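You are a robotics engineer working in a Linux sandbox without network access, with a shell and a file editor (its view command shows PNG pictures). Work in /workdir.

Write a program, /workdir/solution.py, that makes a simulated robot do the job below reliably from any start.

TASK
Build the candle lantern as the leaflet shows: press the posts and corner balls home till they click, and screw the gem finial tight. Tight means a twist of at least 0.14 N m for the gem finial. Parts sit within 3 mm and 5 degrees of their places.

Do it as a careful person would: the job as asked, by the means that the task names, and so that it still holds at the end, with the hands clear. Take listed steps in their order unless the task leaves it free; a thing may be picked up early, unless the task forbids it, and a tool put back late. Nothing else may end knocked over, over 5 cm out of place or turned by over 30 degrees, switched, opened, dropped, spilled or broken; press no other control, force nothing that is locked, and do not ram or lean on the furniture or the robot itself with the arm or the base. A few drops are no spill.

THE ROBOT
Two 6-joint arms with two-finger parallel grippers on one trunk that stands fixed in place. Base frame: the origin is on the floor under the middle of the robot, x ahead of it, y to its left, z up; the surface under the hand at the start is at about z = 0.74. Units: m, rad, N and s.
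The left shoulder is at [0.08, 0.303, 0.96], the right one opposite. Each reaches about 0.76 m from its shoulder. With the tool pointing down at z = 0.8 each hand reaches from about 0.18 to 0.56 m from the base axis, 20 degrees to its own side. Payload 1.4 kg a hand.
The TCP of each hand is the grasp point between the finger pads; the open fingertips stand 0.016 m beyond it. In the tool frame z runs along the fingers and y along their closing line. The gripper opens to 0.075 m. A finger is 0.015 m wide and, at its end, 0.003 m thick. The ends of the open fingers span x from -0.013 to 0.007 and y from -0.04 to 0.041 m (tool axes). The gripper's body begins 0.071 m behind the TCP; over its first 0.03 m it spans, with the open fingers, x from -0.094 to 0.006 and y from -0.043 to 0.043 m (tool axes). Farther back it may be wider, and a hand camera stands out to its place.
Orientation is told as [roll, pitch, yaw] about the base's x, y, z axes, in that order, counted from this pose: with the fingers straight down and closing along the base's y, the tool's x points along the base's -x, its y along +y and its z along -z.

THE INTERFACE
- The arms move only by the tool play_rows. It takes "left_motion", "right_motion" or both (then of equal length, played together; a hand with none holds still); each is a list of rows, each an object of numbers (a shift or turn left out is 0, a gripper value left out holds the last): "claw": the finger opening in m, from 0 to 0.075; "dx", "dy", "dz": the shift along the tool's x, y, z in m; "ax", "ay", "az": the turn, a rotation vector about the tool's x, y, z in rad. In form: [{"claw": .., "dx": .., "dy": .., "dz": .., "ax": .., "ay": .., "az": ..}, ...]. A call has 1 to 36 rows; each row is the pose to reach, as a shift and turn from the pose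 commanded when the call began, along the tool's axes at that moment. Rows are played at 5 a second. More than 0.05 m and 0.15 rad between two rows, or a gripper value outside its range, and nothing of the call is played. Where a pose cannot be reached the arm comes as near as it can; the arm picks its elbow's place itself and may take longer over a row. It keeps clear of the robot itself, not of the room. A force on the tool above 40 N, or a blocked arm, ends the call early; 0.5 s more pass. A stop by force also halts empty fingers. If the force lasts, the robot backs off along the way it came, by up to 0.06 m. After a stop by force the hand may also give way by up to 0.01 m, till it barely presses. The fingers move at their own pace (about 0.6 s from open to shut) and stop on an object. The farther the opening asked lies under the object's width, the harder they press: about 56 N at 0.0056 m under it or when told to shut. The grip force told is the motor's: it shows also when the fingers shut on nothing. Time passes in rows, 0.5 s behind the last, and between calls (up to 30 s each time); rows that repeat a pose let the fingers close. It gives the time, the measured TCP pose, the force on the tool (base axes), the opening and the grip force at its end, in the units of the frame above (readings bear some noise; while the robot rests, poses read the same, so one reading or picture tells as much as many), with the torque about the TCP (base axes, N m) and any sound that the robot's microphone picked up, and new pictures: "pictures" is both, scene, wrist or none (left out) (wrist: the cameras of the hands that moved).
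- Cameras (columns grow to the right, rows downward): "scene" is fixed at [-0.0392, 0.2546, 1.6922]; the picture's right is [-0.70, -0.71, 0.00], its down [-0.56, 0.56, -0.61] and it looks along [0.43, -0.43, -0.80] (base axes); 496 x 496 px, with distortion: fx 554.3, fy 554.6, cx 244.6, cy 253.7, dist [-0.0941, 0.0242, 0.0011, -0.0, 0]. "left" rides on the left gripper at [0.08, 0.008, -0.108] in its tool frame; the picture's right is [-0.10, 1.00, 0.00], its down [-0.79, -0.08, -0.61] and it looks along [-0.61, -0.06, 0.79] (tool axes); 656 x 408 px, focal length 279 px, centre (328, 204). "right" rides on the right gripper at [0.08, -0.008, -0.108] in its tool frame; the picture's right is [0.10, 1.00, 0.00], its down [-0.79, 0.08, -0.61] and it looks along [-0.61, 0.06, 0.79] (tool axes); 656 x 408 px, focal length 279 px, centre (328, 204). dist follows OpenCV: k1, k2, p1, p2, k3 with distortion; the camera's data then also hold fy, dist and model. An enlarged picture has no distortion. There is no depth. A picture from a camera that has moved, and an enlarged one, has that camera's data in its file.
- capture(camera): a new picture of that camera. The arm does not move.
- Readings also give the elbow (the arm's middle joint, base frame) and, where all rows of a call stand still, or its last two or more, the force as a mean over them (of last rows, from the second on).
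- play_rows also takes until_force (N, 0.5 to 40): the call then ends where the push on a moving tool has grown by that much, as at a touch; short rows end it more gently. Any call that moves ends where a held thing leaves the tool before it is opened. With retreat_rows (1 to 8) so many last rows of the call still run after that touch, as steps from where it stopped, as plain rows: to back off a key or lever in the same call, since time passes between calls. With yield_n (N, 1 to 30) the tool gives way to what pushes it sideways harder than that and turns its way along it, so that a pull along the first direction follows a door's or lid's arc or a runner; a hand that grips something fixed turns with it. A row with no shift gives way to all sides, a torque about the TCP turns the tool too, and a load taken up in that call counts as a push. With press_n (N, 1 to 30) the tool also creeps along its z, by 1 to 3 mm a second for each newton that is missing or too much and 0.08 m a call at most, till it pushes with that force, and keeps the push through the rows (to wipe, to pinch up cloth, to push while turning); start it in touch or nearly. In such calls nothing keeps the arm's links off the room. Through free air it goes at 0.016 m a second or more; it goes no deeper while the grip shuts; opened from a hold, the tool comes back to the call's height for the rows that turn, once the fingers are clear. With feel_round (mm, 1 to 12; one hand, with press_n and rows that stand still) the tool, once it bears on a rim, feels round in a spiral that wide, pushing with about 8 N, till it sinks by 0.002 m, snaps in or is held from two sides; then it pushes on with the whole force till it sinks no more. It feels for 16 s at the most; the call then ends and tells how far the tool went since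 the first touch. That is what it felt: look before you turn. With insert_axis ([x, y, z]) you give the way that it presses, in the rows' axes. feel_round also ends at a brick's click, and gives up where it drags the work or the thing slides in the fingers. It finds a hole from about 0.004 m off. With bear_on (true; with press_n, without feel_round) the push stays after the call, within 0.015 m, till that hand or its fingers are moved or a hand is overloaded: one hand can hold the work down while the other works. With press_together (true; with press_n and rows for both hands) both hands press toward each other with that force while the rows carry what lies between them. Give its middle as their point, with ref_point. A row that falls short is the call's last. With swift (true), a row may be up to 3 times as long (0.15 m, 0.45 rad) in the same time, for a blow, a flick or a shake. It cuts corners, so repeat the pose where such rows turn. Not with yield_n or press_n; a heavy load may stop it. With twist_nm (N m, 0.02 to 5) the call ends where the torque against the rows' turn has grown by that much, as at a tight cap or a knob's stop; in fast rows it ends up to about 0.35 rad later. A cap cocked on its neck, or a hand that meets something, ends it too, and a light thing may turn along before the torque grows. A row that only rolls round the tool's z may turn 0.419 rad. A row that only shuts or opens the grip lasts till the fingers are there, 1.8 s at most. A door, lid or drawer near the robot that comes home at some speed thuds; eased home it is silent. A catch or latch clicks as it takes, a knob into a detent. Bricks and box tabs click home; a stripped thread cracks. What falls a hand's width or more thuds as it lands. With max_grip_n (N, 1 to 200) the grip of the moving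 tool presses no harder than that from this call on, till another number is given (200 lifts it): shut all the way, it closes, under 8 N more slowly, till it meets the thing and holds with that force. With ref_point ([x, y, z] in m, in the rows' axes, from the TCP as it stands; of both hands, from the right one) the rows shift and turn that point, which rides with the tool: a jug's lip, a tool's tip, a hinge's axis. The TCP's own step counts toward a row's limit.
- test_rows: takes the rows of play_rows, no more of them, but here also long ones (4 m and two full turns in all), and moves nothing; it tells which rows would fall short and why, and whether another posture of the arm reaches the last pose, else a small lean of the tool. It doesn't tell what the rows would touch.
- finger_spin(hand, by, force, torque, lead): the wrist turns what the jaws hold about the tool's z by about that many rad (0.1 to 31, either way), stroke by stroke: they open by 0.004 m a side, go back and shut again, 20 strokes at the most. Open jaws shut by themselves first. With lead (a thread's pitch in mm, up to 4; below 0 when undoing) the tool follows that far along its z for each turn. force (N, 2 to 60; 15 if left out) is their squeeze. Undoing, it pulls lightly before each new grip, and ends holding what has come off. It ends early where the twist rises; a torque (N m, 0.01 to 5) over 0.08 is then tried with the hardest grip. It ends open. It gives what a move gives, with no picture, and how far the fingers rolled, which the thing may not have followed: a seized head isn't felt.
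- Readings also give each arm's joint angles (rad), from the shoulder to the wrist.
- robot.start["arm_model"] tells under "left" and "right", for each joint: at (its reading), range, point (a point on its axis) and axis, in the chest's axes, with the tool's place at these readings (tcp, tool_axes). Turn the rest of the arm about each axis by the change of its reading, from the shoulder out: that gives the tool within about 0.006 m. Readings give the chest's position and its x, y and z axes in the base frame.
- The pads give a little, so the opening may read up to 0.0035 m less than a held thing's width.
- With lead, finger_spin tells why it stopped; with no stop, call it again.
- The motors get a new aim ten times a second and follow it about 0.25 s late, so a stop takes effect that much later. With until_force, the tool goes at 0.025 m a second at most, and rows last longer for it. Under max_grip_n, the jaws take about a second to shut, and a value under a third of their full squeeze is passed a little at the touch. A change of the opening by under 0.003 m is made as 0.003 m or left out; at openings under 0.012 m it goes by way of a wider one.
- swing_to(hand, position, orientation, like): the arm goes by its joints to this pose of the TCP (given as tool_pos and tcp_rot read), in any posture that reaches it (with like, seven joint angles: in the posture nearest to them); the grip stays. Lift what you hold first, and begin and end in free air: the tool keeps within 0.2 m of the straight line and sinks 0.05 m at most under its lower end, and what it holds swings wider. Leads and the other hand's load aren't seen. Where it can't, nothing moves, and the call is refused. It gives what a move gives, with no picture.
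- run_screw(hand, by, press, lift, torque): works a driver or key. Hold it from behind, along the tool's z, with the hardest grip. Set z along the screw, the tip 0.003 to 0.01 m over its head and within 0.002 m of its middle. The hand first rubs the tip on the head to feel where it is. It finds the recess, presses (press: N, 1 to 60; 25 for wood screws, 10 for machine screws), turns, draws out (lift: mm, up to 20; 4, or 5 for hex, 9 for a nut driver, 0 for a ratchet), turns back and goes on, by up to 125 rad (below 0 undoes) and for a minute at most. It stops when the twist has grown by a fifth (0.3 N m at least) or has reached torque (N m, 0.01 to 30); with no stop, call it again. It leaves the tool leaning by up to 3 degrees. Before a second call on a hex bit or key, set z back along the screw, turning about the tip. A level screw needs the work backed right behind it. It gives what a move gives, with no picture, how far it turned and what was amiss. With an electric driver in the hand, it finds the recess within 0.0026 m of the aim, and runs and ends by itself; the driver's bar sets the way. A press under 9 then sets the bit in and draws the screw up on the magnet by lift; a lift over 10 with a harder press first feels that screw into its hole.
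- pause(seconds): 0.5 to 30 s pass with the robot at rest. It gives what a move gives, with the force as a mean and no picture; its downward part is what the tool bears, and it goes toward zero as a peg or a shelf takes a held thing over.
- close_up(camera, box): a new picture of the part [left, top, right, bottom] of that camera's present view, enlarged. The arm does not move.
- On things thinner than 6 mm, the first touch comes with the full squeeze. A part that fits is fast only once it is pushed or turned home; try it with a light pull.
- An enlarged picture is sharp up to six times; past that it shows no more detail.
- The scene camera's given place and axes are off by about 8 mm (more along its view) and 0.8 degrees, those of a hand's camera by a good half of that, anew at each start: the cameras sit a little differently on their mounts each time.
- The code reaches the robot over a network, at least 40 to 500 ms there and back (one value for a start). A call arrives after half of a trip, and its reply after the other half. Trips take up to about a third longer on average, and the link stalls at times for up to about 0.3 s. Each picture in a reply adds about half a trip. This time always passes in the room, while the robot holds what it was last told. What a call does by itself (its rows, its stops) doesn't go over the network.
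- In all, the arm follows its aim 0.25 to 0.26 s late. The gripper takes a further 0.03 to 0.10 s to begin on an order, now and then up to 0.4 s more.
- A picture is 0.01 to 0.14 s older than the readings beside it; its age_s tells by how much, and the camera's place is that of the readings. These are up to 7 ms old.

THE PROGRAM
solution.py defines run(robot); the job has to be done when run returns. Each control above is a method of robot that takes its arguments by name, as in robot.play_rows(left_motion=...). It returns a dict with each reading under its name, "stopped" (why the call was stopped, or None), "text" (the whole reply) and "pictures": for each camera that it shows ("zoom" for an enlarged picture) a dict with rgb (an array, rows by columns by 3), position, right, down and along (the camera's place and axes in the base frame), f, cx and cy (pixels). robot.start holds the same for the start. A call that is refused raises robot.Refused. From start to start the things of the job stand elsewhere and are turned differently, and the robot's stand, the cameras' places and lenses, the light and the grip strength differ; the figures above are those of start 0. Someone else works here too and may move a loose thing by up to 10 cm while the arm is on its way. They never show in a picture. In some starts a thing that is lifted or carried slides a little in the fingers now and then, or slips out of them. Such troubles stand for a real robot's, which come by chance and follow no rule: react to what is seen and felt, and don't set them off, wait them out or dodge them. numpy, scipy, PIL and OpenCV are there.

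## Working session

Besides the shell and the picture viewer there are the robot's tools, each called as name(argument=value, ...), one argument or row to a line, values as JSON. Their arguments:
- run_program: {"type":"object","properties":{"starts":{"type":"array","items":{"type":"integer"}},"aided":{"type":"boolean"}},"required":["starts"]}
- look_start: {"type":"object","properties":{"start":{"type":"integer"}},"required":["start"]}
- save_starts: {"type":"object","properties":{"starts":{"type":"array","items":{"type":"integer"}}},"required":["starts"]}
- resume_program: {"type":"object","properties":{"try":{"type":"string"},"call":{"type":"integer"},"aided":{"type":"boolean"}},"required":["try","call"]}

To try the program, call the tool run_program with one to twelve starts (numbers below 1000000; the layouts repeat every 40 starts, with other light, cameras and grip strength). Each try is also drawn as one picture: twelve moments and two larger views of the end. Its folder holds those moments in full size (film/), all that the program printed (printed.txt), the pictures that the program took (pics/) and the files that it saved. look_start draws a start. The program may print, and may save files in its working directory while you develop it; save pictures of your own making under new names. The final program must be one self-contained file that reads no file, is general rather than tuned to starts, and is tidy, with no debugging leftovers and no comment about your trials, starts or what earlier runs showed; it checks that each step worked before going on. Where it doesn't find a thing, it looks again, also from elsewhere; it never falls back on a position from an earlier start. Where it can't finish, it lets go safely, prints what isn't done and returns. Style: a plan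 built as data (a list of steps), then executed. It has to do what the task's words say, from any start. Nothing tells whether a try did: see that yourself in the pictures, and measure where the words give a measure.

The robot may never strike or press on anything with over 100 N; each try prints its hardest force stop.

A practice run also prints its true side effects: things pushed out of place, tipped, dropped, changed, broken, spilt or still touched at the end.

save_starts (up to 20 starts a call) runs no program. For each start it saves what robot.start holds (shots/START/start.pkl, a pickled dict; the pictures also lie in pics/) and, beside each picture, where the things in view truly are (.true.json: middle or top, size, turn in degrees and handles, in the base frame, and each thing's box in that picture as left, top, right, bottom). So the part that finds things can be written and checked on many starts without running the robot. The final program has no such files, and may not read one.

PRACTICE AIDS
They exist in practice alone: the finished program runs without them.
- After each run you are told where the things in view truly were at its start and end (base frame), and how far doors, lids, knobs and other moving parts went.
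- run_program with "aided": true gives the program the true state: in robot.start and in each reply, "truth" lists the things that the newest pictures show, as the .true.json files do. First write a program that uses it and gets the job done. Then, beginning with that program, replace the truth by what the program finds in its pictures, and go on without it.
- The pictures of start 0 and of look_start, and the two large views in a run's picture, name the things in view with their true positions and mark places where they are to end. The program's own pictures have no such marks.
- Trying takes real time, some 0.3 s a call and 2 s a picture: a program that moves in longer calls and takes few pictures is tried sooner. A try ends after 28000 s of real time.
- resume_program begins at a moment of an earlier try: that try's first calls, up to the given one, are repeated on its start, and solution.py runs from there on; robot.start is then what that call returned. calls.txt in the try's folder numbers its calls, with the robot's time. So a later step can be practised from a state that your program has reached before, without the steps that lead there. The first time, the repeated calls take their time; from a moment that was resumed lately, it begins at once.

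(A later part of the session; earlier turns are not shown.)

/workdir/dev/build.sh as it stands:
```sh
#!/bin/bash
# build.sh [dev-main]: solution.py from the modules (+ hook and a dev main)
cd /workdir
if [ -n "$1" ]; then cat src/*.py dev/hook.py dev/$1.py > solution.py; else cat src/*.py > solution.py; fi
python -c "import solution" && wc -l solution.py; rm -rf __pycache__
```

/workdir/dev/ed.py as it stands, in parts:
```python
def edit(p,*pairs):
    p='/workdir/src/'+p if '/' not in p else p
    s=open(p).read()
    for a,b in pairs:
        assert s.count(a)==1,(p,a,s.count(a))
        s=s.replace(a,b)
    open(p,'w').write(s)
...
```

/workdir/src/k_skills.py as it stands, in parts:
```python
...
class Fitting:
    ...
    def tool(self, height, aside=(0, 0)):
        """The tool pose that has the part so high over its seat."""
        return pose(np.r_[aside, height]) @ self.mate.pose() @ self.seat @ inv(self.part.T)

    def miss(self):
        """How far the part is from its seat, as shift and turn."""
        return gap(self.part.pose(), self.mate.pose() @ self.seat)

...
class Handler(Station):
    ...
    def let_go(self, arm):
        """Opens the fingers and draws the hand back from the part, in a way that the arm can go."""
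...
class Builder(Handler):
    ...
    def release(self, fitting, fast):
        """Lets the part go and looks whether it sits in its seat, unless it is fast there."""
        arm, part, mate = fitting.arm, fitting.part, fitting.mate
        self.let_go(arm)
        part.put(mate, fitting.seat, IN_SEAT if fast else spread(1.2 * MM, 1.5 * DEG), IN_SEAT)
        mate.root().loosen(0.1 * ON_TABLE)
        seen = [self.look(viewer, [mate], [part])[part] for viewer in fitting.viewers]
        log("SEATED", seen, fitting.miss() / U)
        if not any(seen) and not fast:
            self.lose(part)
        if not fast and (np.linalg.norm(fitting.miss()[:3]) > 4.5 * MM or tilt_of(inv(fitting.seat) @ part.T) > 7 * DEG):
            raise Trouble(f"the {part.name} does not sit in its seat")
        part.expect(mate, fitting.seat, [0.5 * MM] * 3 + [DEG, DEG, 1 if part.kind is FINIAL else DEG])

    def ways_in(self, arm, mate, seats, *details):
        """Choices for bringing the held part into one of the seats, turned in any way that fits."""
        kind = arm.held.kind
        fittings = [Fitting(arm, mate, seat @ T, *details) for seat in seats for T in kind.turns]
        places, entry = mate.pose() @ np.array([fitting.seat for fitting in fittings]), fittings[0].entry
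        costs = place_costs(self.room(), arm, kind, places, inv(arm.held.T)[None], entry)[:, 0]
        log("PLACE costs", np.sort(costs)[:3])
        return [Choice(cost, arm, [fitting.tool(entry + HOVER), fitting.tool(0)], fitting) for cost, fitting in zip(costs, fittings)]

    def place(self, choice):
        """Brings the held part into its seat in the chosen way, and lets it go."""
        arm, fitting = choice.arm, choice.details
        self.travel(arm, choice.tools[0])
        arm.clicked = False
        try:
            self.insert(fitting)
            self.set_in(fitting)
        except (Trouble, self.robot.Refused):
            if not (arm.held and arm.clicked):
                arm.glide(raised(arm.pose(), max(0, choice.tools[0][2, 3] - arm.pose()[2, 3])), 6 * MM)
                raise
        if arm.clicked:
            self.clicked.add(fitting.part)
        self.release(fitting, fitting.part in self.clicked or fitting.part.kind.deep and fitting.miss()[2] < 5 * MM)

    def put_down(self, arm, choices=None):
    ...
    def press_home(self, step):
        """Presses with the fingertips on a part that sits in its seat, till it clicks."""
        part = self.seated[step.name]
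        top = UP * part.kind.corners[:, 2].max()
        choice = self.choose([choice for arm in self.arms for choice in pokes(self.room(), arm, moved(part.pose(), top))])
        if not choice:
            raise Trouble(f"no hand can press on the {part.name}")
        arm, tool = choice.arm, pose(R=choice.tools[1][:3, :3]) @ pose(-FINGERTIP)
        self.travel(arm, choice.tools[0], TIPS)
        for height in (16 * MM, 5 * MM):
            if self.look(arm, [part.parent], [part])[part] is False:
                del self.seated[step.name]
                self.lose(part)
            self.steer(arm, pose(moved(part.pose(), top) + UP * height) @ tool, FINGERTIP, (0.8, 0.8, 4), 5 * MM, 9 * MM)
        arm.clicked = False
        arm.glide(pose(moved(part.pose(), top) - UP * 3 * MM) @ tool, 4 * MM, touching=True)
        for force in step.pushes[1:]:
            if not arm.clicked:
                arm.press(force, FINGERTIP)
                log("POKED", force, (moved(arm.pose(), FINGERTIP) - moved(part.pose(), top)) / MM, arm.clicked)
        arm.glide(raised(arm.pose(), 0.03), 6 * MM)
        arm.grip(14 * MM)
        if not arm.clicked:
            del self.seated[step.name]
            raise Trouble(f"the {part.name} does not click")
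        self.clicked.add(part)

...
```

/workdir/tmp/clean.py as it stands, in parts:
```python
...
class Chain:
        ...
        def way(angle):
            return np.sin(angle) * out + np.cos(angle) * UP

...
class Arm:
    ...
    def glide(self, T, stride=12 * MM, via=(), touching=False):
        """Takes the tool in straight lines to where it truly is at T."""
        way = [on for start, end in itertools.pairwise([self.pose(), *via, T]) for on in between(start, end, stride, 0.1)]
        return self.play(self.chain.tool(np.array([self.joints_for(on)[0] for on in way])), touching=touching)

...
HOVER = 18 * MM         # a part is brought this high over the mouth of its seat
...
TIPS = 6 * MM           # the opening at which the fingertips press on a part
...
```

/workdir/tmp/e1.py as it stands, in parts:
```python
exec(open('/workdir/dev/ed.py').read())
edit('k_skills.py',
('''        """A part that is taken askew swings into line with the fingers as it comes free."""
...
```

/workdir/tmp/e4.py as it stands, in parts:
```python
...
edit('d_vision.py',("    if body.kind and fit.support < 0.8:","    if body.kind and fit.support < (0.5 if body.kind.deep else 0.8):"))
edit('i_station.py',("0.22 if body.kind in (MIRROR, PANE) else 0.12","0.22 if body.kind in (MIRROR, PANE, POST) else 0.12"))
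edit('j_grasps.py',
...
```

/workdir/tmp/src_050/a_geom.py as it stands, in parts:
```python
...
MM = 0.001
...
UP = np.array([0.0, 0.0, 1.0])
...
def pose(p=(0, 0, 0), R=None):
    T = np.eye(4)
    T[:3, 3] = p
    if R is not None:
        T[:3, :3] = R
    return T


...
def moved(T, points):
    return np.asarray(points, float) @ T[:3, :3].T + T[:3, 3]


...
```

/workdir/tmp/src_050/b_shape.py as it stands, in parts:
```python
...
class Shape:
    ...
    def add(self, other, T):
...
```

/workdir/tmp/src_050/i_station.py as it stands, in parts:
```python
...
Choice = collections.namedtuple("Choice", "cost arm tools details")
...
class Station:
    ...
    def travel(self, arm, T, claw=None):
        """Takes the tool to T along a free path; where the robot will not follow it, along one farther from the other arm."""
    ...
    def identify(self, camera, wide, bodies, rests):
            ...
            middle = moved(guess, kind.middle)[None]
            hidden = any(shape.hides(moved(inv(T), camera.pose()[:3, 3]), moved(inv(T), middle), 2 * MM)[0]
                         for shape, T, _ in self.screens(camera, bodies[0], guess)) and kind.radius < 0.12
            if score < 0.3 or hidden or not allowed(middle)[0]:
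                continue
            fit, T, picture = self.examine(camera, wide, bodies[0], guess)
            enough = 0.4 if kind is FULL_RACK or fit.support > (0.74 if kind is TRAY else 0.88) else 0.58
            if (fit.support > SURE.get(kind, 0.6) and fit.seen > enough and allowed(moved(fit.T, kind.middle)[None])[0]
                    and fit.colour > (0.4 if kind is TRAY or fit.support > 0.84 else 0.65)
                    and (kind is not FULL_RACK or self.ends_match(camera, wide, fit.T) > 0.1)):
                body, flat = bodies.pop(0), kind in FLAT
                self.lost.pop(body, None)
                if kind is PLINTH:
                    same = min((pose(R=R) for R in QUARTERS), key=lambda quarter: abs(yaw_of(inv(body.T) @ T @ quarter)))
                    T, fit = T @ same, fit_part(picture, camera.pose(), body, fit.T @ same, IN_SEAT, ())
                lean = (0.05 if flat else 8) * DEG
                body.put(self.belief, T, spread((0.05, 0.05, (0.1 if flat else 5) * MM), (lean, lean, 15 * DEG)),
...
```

```bash
cd /workdir; python - <<'E'
exec(open('/workdir/dev/ed.py').read())
edit('k_skills.py',
('''        """Lets the part go and looks whether it sits in its seat, unless it is fast there."""
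        arm, part, mate = fitting.arm, fitting.part, fitting.mate
        self.let_go(arm)
''','''        """Lets the part go, at which it may yet click, and looks whether it sits in its seat, unless it is fast there."""
        arm, part, mate = fitting.arm, fitting.part, fitting.mate
        self.let_go(arm)
        if arm.clicked:
            self.clicked.add(part)
            fast = True
'''),
('''        if arm.clicked:
            self.clicked.add(fitting.part)
        self.release(fitting, fitting.part in self.clicked or fitting.part.kind.deep and fitting.miss()[2] < 5 * MM)
''','''        self.release(fitting, fitting.part.kind.deep and fitting.miss()[2] < 5 * MM)
'''),
('''        self.travel(arm, choice.tools[0], TIPS)
        for height''','''        self.travel(arm, choice.tools[0], TIPS)
        arm.clicked = False
        for height'''),
('''        arm.clicked = False
        arm.glide(pose(moved(part.pose(), top) - UP''','''        arm.glide(pose(moved(part.pose(), top) - UP'''),
('''        return [Choice(cost, arm, [fitting.tool(entry + HOVER), fitting.tool(0)], fitting) for cost, fitting in zip(costs, fittings)]
''','''        return [Choice(cost, arm, [way.tool(entry + HOVER), way.tool(0)], way) for cost, way in zip(costs, fittings)]
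'''))
edit('i_station.py',("fit.support > 0.84 else 0.65","fit.support > 0.74 else 0.65"))
E
cat src/a_geom.py src/b_shape.py src/c_parts.py
```

```text
import collections
import functools
import itertools
import math
import re

import cv2
import numpy as np
from scipy.linalg import block_diag
from scipy.sparse.csgraph import dijkstra
from scipy.spatial import ConvexHull
from scipy.spatial.transform import Rotation

# ---------------------------------------------------------------------------
# Poses
# ---------------------------------------------------------------------------

MM = 0.001
DEG = math.pi / 180
UP = np.array([0.0, 0.0, 1.0])
FINGERS_DOWN = np.diag([-1.0, 1.0, -1.0])


def unit(v):
    v = np.asarray(v, float)
    return v / np.maximum(np.linalg.norm(v, axis=-1, keepdims=True), 1e-12)


def turn(vector):
    return cv2.Rodrigues(np.asarray(vector, float))[0]


def turn_of(R):
    return Rotation.from_matrix(R).as_rotvec()


def pose(p=(0, 0, 0), R=None):
    T = np.eye(4)
    T[:3, 3] = p
    if R is not None:
        T[:3, :3] = R
    return T


def yawed(angle):
    return pose(R=turn(UP * angle))


def inv(T):
    return pose(-T[:3, :3].T @ T[:3, 3], T[:3, :3].T)


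def moved(T, points):
    return np.asarray(points, float) @ T[:3, :3].T + T[:3, 3]


def raised(T, height):
    return pose(UP * height) @ T


def lifted(height):
    return lambda T: raised(T, height)


def backed(distance):
    """Takes tool poses back along their own z."""
    return lambda T: T @ pose((0, 0, -distance))


def swivelled(angle, point):
    """A turn of the room about the vertical through a point."""
    return pose(point) @ yawed(angle) @ pose(-np.asarray(point))


def nudged(T, step):
    """T shifted by step[:3] and turned by step[3:] about its own origin, in the outer axes."""
    return pose(T[:3, 3] + step[:3], turn(step[3:]) @ T[:3, :3])


def gap(A, B):
    """The step that nudges B onto A."""
    return np.r_[A[:3, 3] - B[:3, 3], turn_of(A[:3, :3] @ B[:3, :3].T)]


def between(start, end, stride, angle):
    """Poses that lead from start to end in even steps of at most this length and angle."""
    step = gap(end, start)
    count = math.ceil(max(np.linalg.norm(step[:3]) / stride, np.linalg.norm(step[3:]) / angle, 0.1))
    return [nudged(start, step * (k + 1) / count) for k in range(count)]


def likeness(tools, T):
    """Near 1 for the poses that are much like T, falling to 0."""
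    apart = np.linalg.norm(tools[..., :3, 3] - T[:3, 3], axis=-1)
    return np.exp(-(apart / 0.2) ** 2 - (3 - (tools[..., :3, :3] * T[:3, :3]).sum((-1, -2))) / 0.3)


def cross_matrix(v):
    return np.array([[0, -v[2], v[1]], [v[2], 0, -v[0]], [-v[1], v[0], 0]])


def yaw_of(T):
    return math.atan2(T[1, 0] - T[0, 1], T[0, 0] + T[1, 1])


def tilt_of(T):
    return math.acos(np.clip(T[2, 2], -1, 1))


def tool_pose(p, yaw=0.0, tilt=0.0, lean=0.0):
    """Fingers down, then leant about the finger width, tilted away from the camera, and yawed."""
    return pose(p, turn([0, 0, yaw]) @ turn([0, -tilt, 0]) @ turn([lean, 0, 0]) @ FINGERS_DOWN)


def spread(shift, angle):
    """A pose covariance from standard deviations."""
    return np.diag(np.r_[np.broadcast_to(shift, 3), np.broadcast_to(angle, 3)] ** 2)


# ---------------------------------------------------------------------------
# Shapes: edges for the cameras, convex solids for occlusion and clearance
# ---------------------------------------------------------------------------

def hull_planes(corners):
    planes = ConvexHull(corners).equations
    return planes[np.unique(np.round(planes, 5), axis=0, return_index=True)[1]]


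def box_corners(x, y, z):
    return np.array(list(itertools.product(x, y, z)), float)


class Shape:
    """Built from profiles given in mm as (half width, height, weight of that rim), bottom to top
    along the outside; a rim of weight 0 is not looked for."""

    def __init__(self, spacing=2.0):
        self.spacing = spacing
        self.marks = np.zeros((0, 14))
        self.cones, self.spheres, self.solids, self.corners = [], [], [], []

    def line(self, a, b, normal_a, normal_b, weight=1.0, dark=0):
        """dark: +1 if the side of normal_b looks darker than that of normal_a, -1 if lighter."""
        a, b = np.array(a, float), np.array(b, float)
        length = np.linalg.norm(b - a)
        count = max(1, round(length / self.spacing))
        share = weight * min(1.0, length / count / self.spacing)
        tangent = unit(b - a)
        if np.dot(np.cross(normal_a, normal_b), tangent) < 0:
            tangent = -tangent
        rest = np.r_[tangent, unit(normal_a), unit(normal_b), share, dark]
        if weight > 0:
            at = a + np.outer((np.arange(count) + 0.5) / count, b - a)
            self.marks = np.vstack([self.marks, np.c_[at * MM, np.tile(rest, (count, 1))]])
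        return self

    def lathe(self, profile, sides=0, at=(0, 0), ribs=1.0, stretch=(1, 1), dark=0, phase=0.5):
        """A body of revolution (sides=0) or a prism with that many sides."""
        count = sides or max(12, round(2 * math.pi * max(p[0] for p in profile) / self.spacing))
        angles = (np.arange(count + 1) + phase) * 2 * math.pi / count
        ring = np.c_[np.cos(angles), np.sin(angles)]
        faces = unit(ring[1:] + ring[:-1])
        ring = ring / math.cos(math.pi / count) * stretch
        slopes = [unit([q[1] - p[1], p[0] - q[0]]) for p, q in zip(profile, profile[1:])]

        def corner(level, k):
            return np.r_[at + ring[k] * profile[level][0], profile[level][1]]

        def normal(level, k):
            return np.r_[faces[k % count] * slopes[level][0], slopes[level][1]]

        for level, k in itertools.product(range(1, len(profile) - 1), range(count)):
            self.line(corner(level, k), corner(level, k + 1), normal(level - 1, k), normal(level, k),
                      profile[level][2], dark)
        for level, (p, q) in enumerate(zip(profile, profile[1:])):
            if p[1] == q[1] or not ribs:
                continue
            if sides:
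                for k in range(count):
                    self.line(corner(level, k), corner(level + 1, k), normal(level, k - 1), normal(level, k), ribs)
            elif q[1] > p[1]:
                self.cones.append((np.array(at) * MM, np.array([p[:2], q[:2]]) * MM, ribs))
        return self

    def solid(self, corners):
        corners = np.array(corners, float) * MM
        self.solids.append(hull_planes(corners))
        self.corners.append(corners)
        return self

    def block(self, profile, sides=12, at=(0, 0), phase=0.5):
        angles = (np.arange(sides) + phase) * 2 * math.pi / sides
        ring = np.c_[np.cos(angles), np.sin(angles)] / (math.cos(math.pi / sides) if sides < 12 else 1)
        return self.solid([np.r_[at + r * point, z] for r, z in profile for point in ring])

    def box(self, x, y, z, top=1.0, foot=0.2, ribs=0.3):
        profile = [(0, z[0], 0), (1, z[0], foot), (1, z[1], top), (0, z[1], 0)]
        self.lathe(profile, 4, (np.mean(x), np.mean(y)), ribs, (np.ptp(x) / 2, np.ptp(y) / 2))
        return self.solid(box_corners(x, y, z))

    def add(self, other, T):
        marks = other.marks.copy()
        marks[:, :12] = (marks[:, :12].reshape(-1, 3) @ T[:3, :3].T).reshape(-1, 12)
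        marks[:, :3] += T[:3, 3]
        self.marks = np.vstack([self.marks, marks * np.r_[np.ones(12), other.spacing / self.spacing, 1]])
        for corners in other.corners:
            self.solid(moved(T, corners) / MM)
        return self

    def edges(self, eye):
        """Points, tangents, weights and dark sides of the edges turned towards an eye (own frame)."""
        m = self.marks
        sight = unit(eye - m[:, :3])
        facing_a, facing_b = (m[:, 6:9] * sight).sum(1), (m[:, 9:12] * sight).sum(1)
        keep = np.maximum(facing_a, facing_b) > 0.02
        sliver = (np.minimum(facing_a, facing_b) > 0) & (np.minimum(facing_a, facing_b) < 0.08)
        found = [np.c_[m[:, :6], m[:, 12] * np.where(sliver, 0.3, 1), m[:, 13]][keep]]
        for at, ((r0, z0), (r1, z1)), weight in self.cones:
            out, up = unit([z1 - z0, r0 - r1])
            flat = eye[:2] - at
            cosine = (out * r0 - up * (eye[2] - z0)) / (out * np.linalg.norm(flat) + 1e-12)
            if abs(cosine) < 0.95:
                count = max(1, round((z1 - z0) / MM / self.spacing))
                for side in (1, -1):
                    angle = math.atan2(flat[1], flat[0]) + side * math.acos(cosine)
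                    way = np.array([math.cos(angle), math.sin(angle)])
                    a, b = np.r_[at + r0 * way, z0], np.r_[at + r1 * way, z1]
                    points = a + np.outer((np.arange(count) + 0.5) / count, b - a)
                    found.append(np.c_[points, np.tile(np.r_[unit(b - a), weight, 0], (count, 1))])
        for radius, cut in self.spheres:
            distance = np.linalg.norm(eye)
            a = unit(np.cross(eye, np.eye(3)[np.argmin(np.abs(eye))]))
            b = np.cross(eye / distance, a)
            angles = np.linspace(0, 2 * math.pi, 72, endpoint=False)[:, None]
            rim = np.cos(angles) * a + np.sin(angles) * b
            points = eye * (radius / distance) ** 2 + rim * radius * math.sqrt(1 - (radius / distance) ** 2)
            found.append(np.c_[points, np.cross(eye / distance, rim), np.ones(72), np.zeros(72)][points[:, 2] > cut])
        found = np.vstack(found)
        return found[:, :3], found[:, 3:6], found[:, 6], found[:, 7]

    def hides(self, eye, points, margin=-0.25 * MM):
        """Which points lie behind or inside the solids, grown by the margin (own frame)."""
        hidden = np.zeros(len(points), bool)
        for planes in self.solids:
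            at_eye = planes[:, :3] @ eye + planes[:, 3] - margin
            at_point = points @ planes[:, :3].T + planes[:, 3] - margin
            crossing = at_eye / np.where(at_eye == at_point, 1e-12, at_eye - at_point)
            enter = np.where((at_eye > 0) & (at_point <= 0), crossing, 0).max(1)
            leave = np.where((at_eye <= 0) & (at_point > 0), crossing, 1).min(1)
            hidden |= (enter < leave) & ~((at_eye > 0) & (at_point > 0)).any(1)
        return hidden

    def distance(self, points):
        """A lower bound of each point's distance to the solids, negative inside (own frame)."""
        return np.min([(points @ planes[:, :3].T + planes[:, 3]).max(1) for planes in self.solids], axis=0)


# ---------------------------------------------------------------------------
# The kit (mm; each part's z is up as it sits in the lantern)
# ---------------------------------------------------------------------------

TABLE = 0.74
MAT = 8 * MM
CORNERS = np.array([(1, 1), (-1, 1), (-1, -1), (1, -1)])
QUARTERS = [turn(UP * k * math.pi / 2) for k in range(4)]
RACK_PITCH = 68
RACK_PLACES = (np.arange(4) - 1.5) * RACK_PITCH
X, Y, Z = np.eye(3)


def plinth_shape():
    s = Shape().lathe([(66, 2, 0), (70, 7, 0.5), (66, 11, 0), (66, 20, 1), (0, 20, 0)], 4, ribs=0)
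    s.lathe([(66, 20, 0), (31.9, 20, 0.2), (31.9, 25.5, 0.6), (27.1, 25.5, 0.6), (27.1, 20, 0)], ribs=0)
    for corner in CORNERS:
        s.lathe([(9, 20, 0), (5.3, 20, 2), (5.3, 10, 0)], 4, 50 * corner, ribs=0, dark=1)
    return s.block([(66, 0), (66, 20)], 4).block([(70, 0), (70, 9)], 4).block([(31.9, 20), (31.9, 25.5)])


def cup_shape():
    s = Shape().lathe([(24.5, 0, 0), (26, 1.5, 0.7), (26, 24, 1), (21.1, 24, 1), (19.7, 22, 0.4), (19.7, 4, 0)])
    return s.block([(26, 0), (26, 24)])


def candle_shape():
    s = Shape().lathe([(17.3, 0, 0), (19, 1.7, 1), (19, 46.5, 1), (0, 46.5, 0)])
    s.lathe([(2, 48, 0), (4.3, 53.5, 0), (0.7, 67, 0)])
    return s.block([(19, 0), (19, 46)]).block([(3.5, 46), (0.5, 67)], 4)


def post_shape():
    s = Shape()
    for R in QUARTERS:
        s.line(R @ (9, 9, 0), R @ (9, 9, 100), R @ X, R @ Y)
        for out, side in (R.T[:2], R.T[1::-1]):
            foot, flare, mouth = 9 * out + 2 * side, 9 * out + 2 * side + 96 * Z, 9 * out + 3.5 * side + 100 * Z
            s.line(foot, flare, out, -side, 0.7).line(flare, mouth, out, Z / 2 - side)
            s.line(mouth, 9 * (out + side) + 100 * Z, out, Z, 2).line(mouth, 3.5 * (out + side) + 100 * Z, Z, Z / 2 - side, 2)
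            s.line(foot, 9 * (out + side), out, -Z, 2)
        s.solid(np.vstack([box_corners((2, 9), (2, 9), (0, 96)), box_corners((3.5, 9), (3.5, 9), (100,))]) @ R.T)
    s.lathe([(9, 100, 0), (3.9, 100, 1), (3.9, 105, 0), (2.2, 106.7, 1), (0, 106.7, 0)])
    s.block([(3.9, 100), (3.9, 105), (2.2, 107)])
    s.lathe([(0, -10, 0), (3.5, -10, 1), (5, -8.5, 1), (5, 0, 0)], 4)
    return s.block([(3.5, -10), (5, -8.5), (5, 0)], 4).block([(4, 0), (4, 100)], 4)


def pane_shape():
    s = Shape(3).box((-44, 44), (-1.5, 1.5), (0, 98), 1, 1, 1)
    window = np.array([(-36, 0, 8), (36, 0, 8), (36, 0, 90), (-36, 0, 90)])
    for face, (a, b) in itertools.product((Y, -Y), zip(window, np.roll(window, -1, 0))):
        s.line(a + 1.5 * face, b + 1.5 * face, face, face + 0.01 * (49 * Z - (a + b) / 2), 0.5)
    return s


def frame_shape():
    s = Shape().lathe([(37, 14.3, 0), (37, 0, 0.3), (64, 0, 0.5), (64, 14.3, 1), (37, 14.3, 1), (37, 0, 0)], 4, ribs=0.5)
    for corner, R in zip(CORNERS, QUARTERS):
        s.lathe([(9, 14.3, 0), (2.9, 14.3, 1), (2.9, 20.3, 0), (2, 21.5, 1), (0, 21.5, 0)], 0, 53 * corner)
        s.solid(box_corners((37, 64), (-64, 64), (0, 14)) @ R.T).block([(2.9, 14), (2.9, 21.7)], 4, 53 * corner)
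    return s


def ball_shape():
    s = Shape(1).lathe([(3.2, 0, 0), (3.2, -7, 0.5), (4.2, -8, 1), (8.26, -8, 1), (11.5, -2, 0)], ribs=0)
    s.spheres.append((11.5 * MM, -8 * MM))
    return s.block([(8.26, -8), (11, -3), (11, 3), (8, 8), (3, 11)])


def roof_shape():
    s = Shape().lathe([(0, 0, 0), (40, 0, 0.5), (40, 4, 1), (15, 22, 0.7), (15, 38, 1), (0, 38, 0)], 4)
    s.lathe([(9, 38, 0), (2.4, 38, 1), (2.4, 46, 0), (1.8, 47, 0.5), (0, 47, 0)]).block([(2.2, 38), (2.2, 47)], 4)
    return s.block([(40, 0), (40, 4), (15, 22)], 4).block([(15, 22), (15, 38)], 4).block([(36, -6), (36, 0)], 4)


def finial_shape():
    profile = [(8.4, 0), (13, 5), (13, 16), (7.5, 24.1)]
    s = Shape(1.5).lathe([(4, 0, 0)] + [(*p, 1) for p in profile] + [(0, 24.1, 0)], 8)
    return s.lathe([(3.3, 3, 0), (3.3, 0.1, 1.5), (3.8, 0, 0.7), (7, 0, 0)], 8, ribs=0, dark=-1).block(profile, 8)


def rack_shape():
    """The tray of the walls; its origin is on the table, in the middle of the row of posts."""
    s = Shape(6).box((-142, 149), (-29, 188), (0, 8), ribs=0).box((149, 155), (-29, 187), (0, 35), 0.3, 0, 0.3)
    s.box((-123.5, 123.5), (-15, 15), (8, 20), 0.7)
    for x, side in itertools.product(RACK_PLACES, (1, -1)):
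        s.box((x + 2.2 * side, x + 10 * side)[::side], (75, 164), (8, 24.5), 0.5, 0.1)
    return s


def tray_shape():
    return Shape(6).box((-145, 145), (-128.5, 128.5), (0, 8), ribs=0).box((145, 151), (-128.5, 128.5), (0, 32), 0.3, 0, 0.3)


# A finger's sections: z, the x of its back edge, and the y of its inner and outer face.
FINGER = np.array([(16, -6.5, 0, 2.8), (-11, -30, 0.8, 7.6), (-25, -53, 1.7, 13.5), (-35, -95, 2.4, 17.6),
                   (-50, -95, 3, 24)])
FINGER_FRONT = 5.6


@functools.lru_cache(maxsize=None)
def hand_shape(opening):
    """The gripper at an opening in whole tenths of a mm; its edges are those that its own camera sees."""
    s = Shape()
    for side in (1, -1):
        def at(x, y, z):
            return x, side * (y + opening / 20), z
        for a, b, other, weight in (((0, 16), (2.8, 16), Z, 3), ((2.8, 16), (7.6, -11), side * Y, 1),
                                    ((7.6, -11), (19.7, -40), side * Y, 1), ((0, 16), (0.8, -11), -side * Y, 0.3),
                                    ((0.8, -11), (2.7, -40), -side * Y, 0.3)):
            s.line(at(FINGER_FRONT, *a), at(FINGER_FRONT, *b), X, other, weight)
        s.line(at(-6.5, 0, 16), at(-30.3, 0.7, -12), -side * Y, Z - X)
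        s.line(at(-6.5, 0, 16), at(FINGER_FRONT, 0, 16), -side * Y, Z)
        for pair in zip(FINGER, FINGER[1:]):
            s.solid([at(x, y, z) for z, back, *faces in pair for x in (back, FINGER_FRONT) for y in faces])
    half = max(46, opening / 20 + 24)
    s.solid(box_corners((-97, 8), (-half, half), (-85, -50))).solid(box_corners((-97, -10), (-33, 33), (-200, -85)))
    return s


@functools.lru_cache(maxsize=None)
def hand_hull(opening):
    """The gripper with its camera, at an opening in whole mm."""
    s = Shape().add(hand_shape(10 * opening), np.eye(4))
    return s.solid(box_corners((64, 104), (-22, 22), (-134, -92))).solid(box_corners((-10, 70), (-10, 10), (-140, -110)))


# Colours as ranges of warmth, (red - blue) / (red + blue), and of brightness relative to the table.
TEAL, GOLD, SLATE = (-1, -0.25, 0.15, 9), (0.36, 1, 0.2, 9), (-0.3, 0.04, 0.2, 0.95)
PALE, GREY, TOP = (-0.12, 0.16, 0.66, 9), (-0.15, 0.15, 0.3, 9), (0.03, 1, 0.65, 9)


class Kind:
    """spins: how many turns about z look the same (0: round). rests: the tilt, height and roll of each way that it
    can lie. It is gripped along its y, where it is width thick, at one of the pinches (x, y, z, cost, and the hand's
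    tilt unless that is free), with the fingertips reaching depth beyond. entry: how far above its seat it comes clear.
    drop: how far above its place it may be let go. echoes: the shifts at which it looks partly like itself. slants:
    how far the fingers may be askew to its faces when they take it."""

    def __init__(self, shape, spins, tint, rests=((0, 0),), width=0, pinches=(), depth=0, entry=0, leans=(0,),
                 twists=(0,), core=None, drop=0, echoes=(), slants=(0,)):
        self.shape, self.spins, self.tint, self.width, self.entry = shape, spins, tint, width * MM, entry * MM
        self.drop, self.stands, self.slants = drop * MM, rests[0][0] == 0, slants
        self.echoes = [pose(side * shift * MM) for shift in echoes for side in (1, -1)]
        self.deep = entry > 50                              # it slides a long way down between guides
        self.narrowest = max(self.width - 3.5 * MM, MM)     # the least that the soft pads read when they hold it
        self.rests = [pose(UP * height * MM, turn(Y * tilt * DEG) @ turn(UP * sum(roll) * DEG))
                      for tilt, height, *roll in rests]
        self.corners = np.vstack(shape.corners)
        self.middle = (self.corners.min(0) + self.corners.max(0)) / 2
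        self.radius = np.linalg.norm(self.corners - self.middle, axis=1).max()
        inside = np.random.default_rng(0).uniform(self.corners.min(0), self.corners.max(0), (2000, 3))
        self.core = inside[shape.distance(inside) < -MM][:30] if core is None else np.array(core) * MM
        self.turns = np.array([yawed(a) for a in np.linspace(0, 2 * math.pi, spins or 24, endpoint=False)])
        self.pad = np.array([-2, 0, FINGER[0, 0] - depth]) * MM
        self.top = max((pinch[2] * MM for pinch in pinches), default=0) + self.pad[2]
        ways = [(pinch, twist, tilt, lean) for pinch in pinches for twist in twists
                for tilt in pinch[4:] or range(-180, 180, 12) for lean in leans]
        self.grasps = np.array([yawed(twist * DEG) @ tool_pose(np.array(pinch[:3]) * MM, 0, tilt * DEG, lean * DEG)
                                for pinch, twist, tilt, lean in ways]).reshape(-1, 4, 4) @ pose(-self.pad)
        self.awkward = np.array([pinch[3] + (lean / 22) ** 2 for pinch, _, _, lean in ways])

    def slanted(self, grasps, slant):
        return grasps @ pose(self.pad, turn(X * slant * DEG)) @ pose(-self.pad)

    def yaws(self, rest, step):
        """The turns about the vertical that are worth telling apart when it lies in this way."""
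        upright = abs(rest[2, 2]) > 0.99
        span = {0: 0, 1: 40 * DEG}.get(self.spins, 2 * math.pi / max(self.spins, 1)) if upright else 2 * math.pi
        count = max(1, math.ceil(span / step))
        return (np.arange(count) - count // 2) * span / count


PANE_BORDER = [(x, 0, z) for x in range(-40, 41, 10) for z in (54, 74, 94) if abs(x) == 40 or z == 94]
PANE_PINCHES = [(0, 0, 86, 1), (-14, 0, 76, 0), (14, 0, 76, 0), (-26, 0, 86, 2), (26, 0, 86, 2)]
RING_PINCHES = [(0, 0, 23, 0, 0), (3, 0, 24.8, 2, 12), (3.6, 0, 26.4, 4, 24), (4, 0, 27.6, 6, 36), (3.4, 0, 28.6, 8, 48)]
PLINTH = Kind(plinth_shape(), 4, PALE, ((0, 0),), 63.8, RING_PINCHES, 2, 8, twists=range(0, 360, 15))
PLINTH.turns = PLINTH.turns[:1]     # it keeps its heading when it is moved
CUP = Kind(cup_shape(), 0, GOLD, ((0, 0), (180, 24), (90, 26)), 52, [(0, 0, 18, 0)], 9, 5)
CANDLE = Kind(candle_shape(), 0, PALE, ((0, 0), (90, 19), (21, 3)), 38, [(0, 0, 33, 0), (0, 0, 14, 0.5)], 9, 21)
POST = Kind(post_shape(), 4, GREY, ((90, 9),), 18, [(0, 0, 78, 0), (0, 0, 89, 1), (0, 0, 45, 3)], 8, 10)
MIRROR, PANE = (Kind(pane_shape(), 2, tint, ((90, 1.5, 90),), 3, PANE_PINCHES, 10, 98, core=PANE_BORDER,
                     echoes=[3 * Y], slants=range(-20, 21, 5)) for tint in (GOLD, GREY))
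FRAME = Kind(frame_shape(), 4, PALE, ((0, 0),), 27, [(0, y, z, z / 2 - 4) for y in (50.5, -50.5) for z in (8, 10)], 5, 7,
             echoes=(27 * X, 27 * Y))
BALL = Kind(ball_shape(), 0, GREY, ((0, 9),), 23, [(0, 0, 0, 0)], 4.5, 8, (0, -14, 14, -28, 28), drop=2)
ROOF = Kind(roof_shape(), 4, (-0.12, 0.16, 0.45, 9), ((0, 6),), 30, [(0, 0, 31, 0)], 6, 7)
FINIAL = Kind(finial_shape(), 8, TEAL, ((0, 0), (180, 24), (90, 13), (124.2, 19.8), (47.4, 6.2)), 27.5, [(0, 0, 11, 0)], 6, 3)

POST_HOLES = [pose((x * MM, 0, 20 * MM)) for x in RACK_PLACES]
SLOT_DEPTH = 17 * MM
PANE_SLOTS = [pose((x * MM, 120 * MM, MAT), QUARTERS[1]) for x in RACK_PLACES]
TRAY = Kind(tray_shape(), 1, SLATE)
RACK = Kind(rack_shape(), 1, SLATE, core=list(itertools.product(range(-130, 131, 30), (-24, 30, 55, 178), (8,))))
FULL_RACK = Kind(functools.reduce(lambda shape, hole: shape.add(POST.shape, hole), POST_HOLES, rack_shape()), 1, SLATE,
                 core=RACK.core / MM)
# Stretches along the open lanes of the rack's mat: inside its near end, past its far end, inside that, and before the near end.
MAT_ENDS = np.array([list(itertools.product(x + np.arange(-18, 19, 9), (-23, 28, 40, 52, 64, 178), (4,)))
                     for x in (-108, 185, 115, -176)]) * MM
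FLAT = (PLINTH, TRAY, RACK, FULL_RACK)
```

```bash
cd /workdir; python dev/final.py tmp/clean.py; dev/build.sh m2; cp -r src tmp/src_052
```

```text
unused local calibrate step
unused local bring_near step
2599 lines; longest 130 ; over 130: 0
2726 solution.py
```

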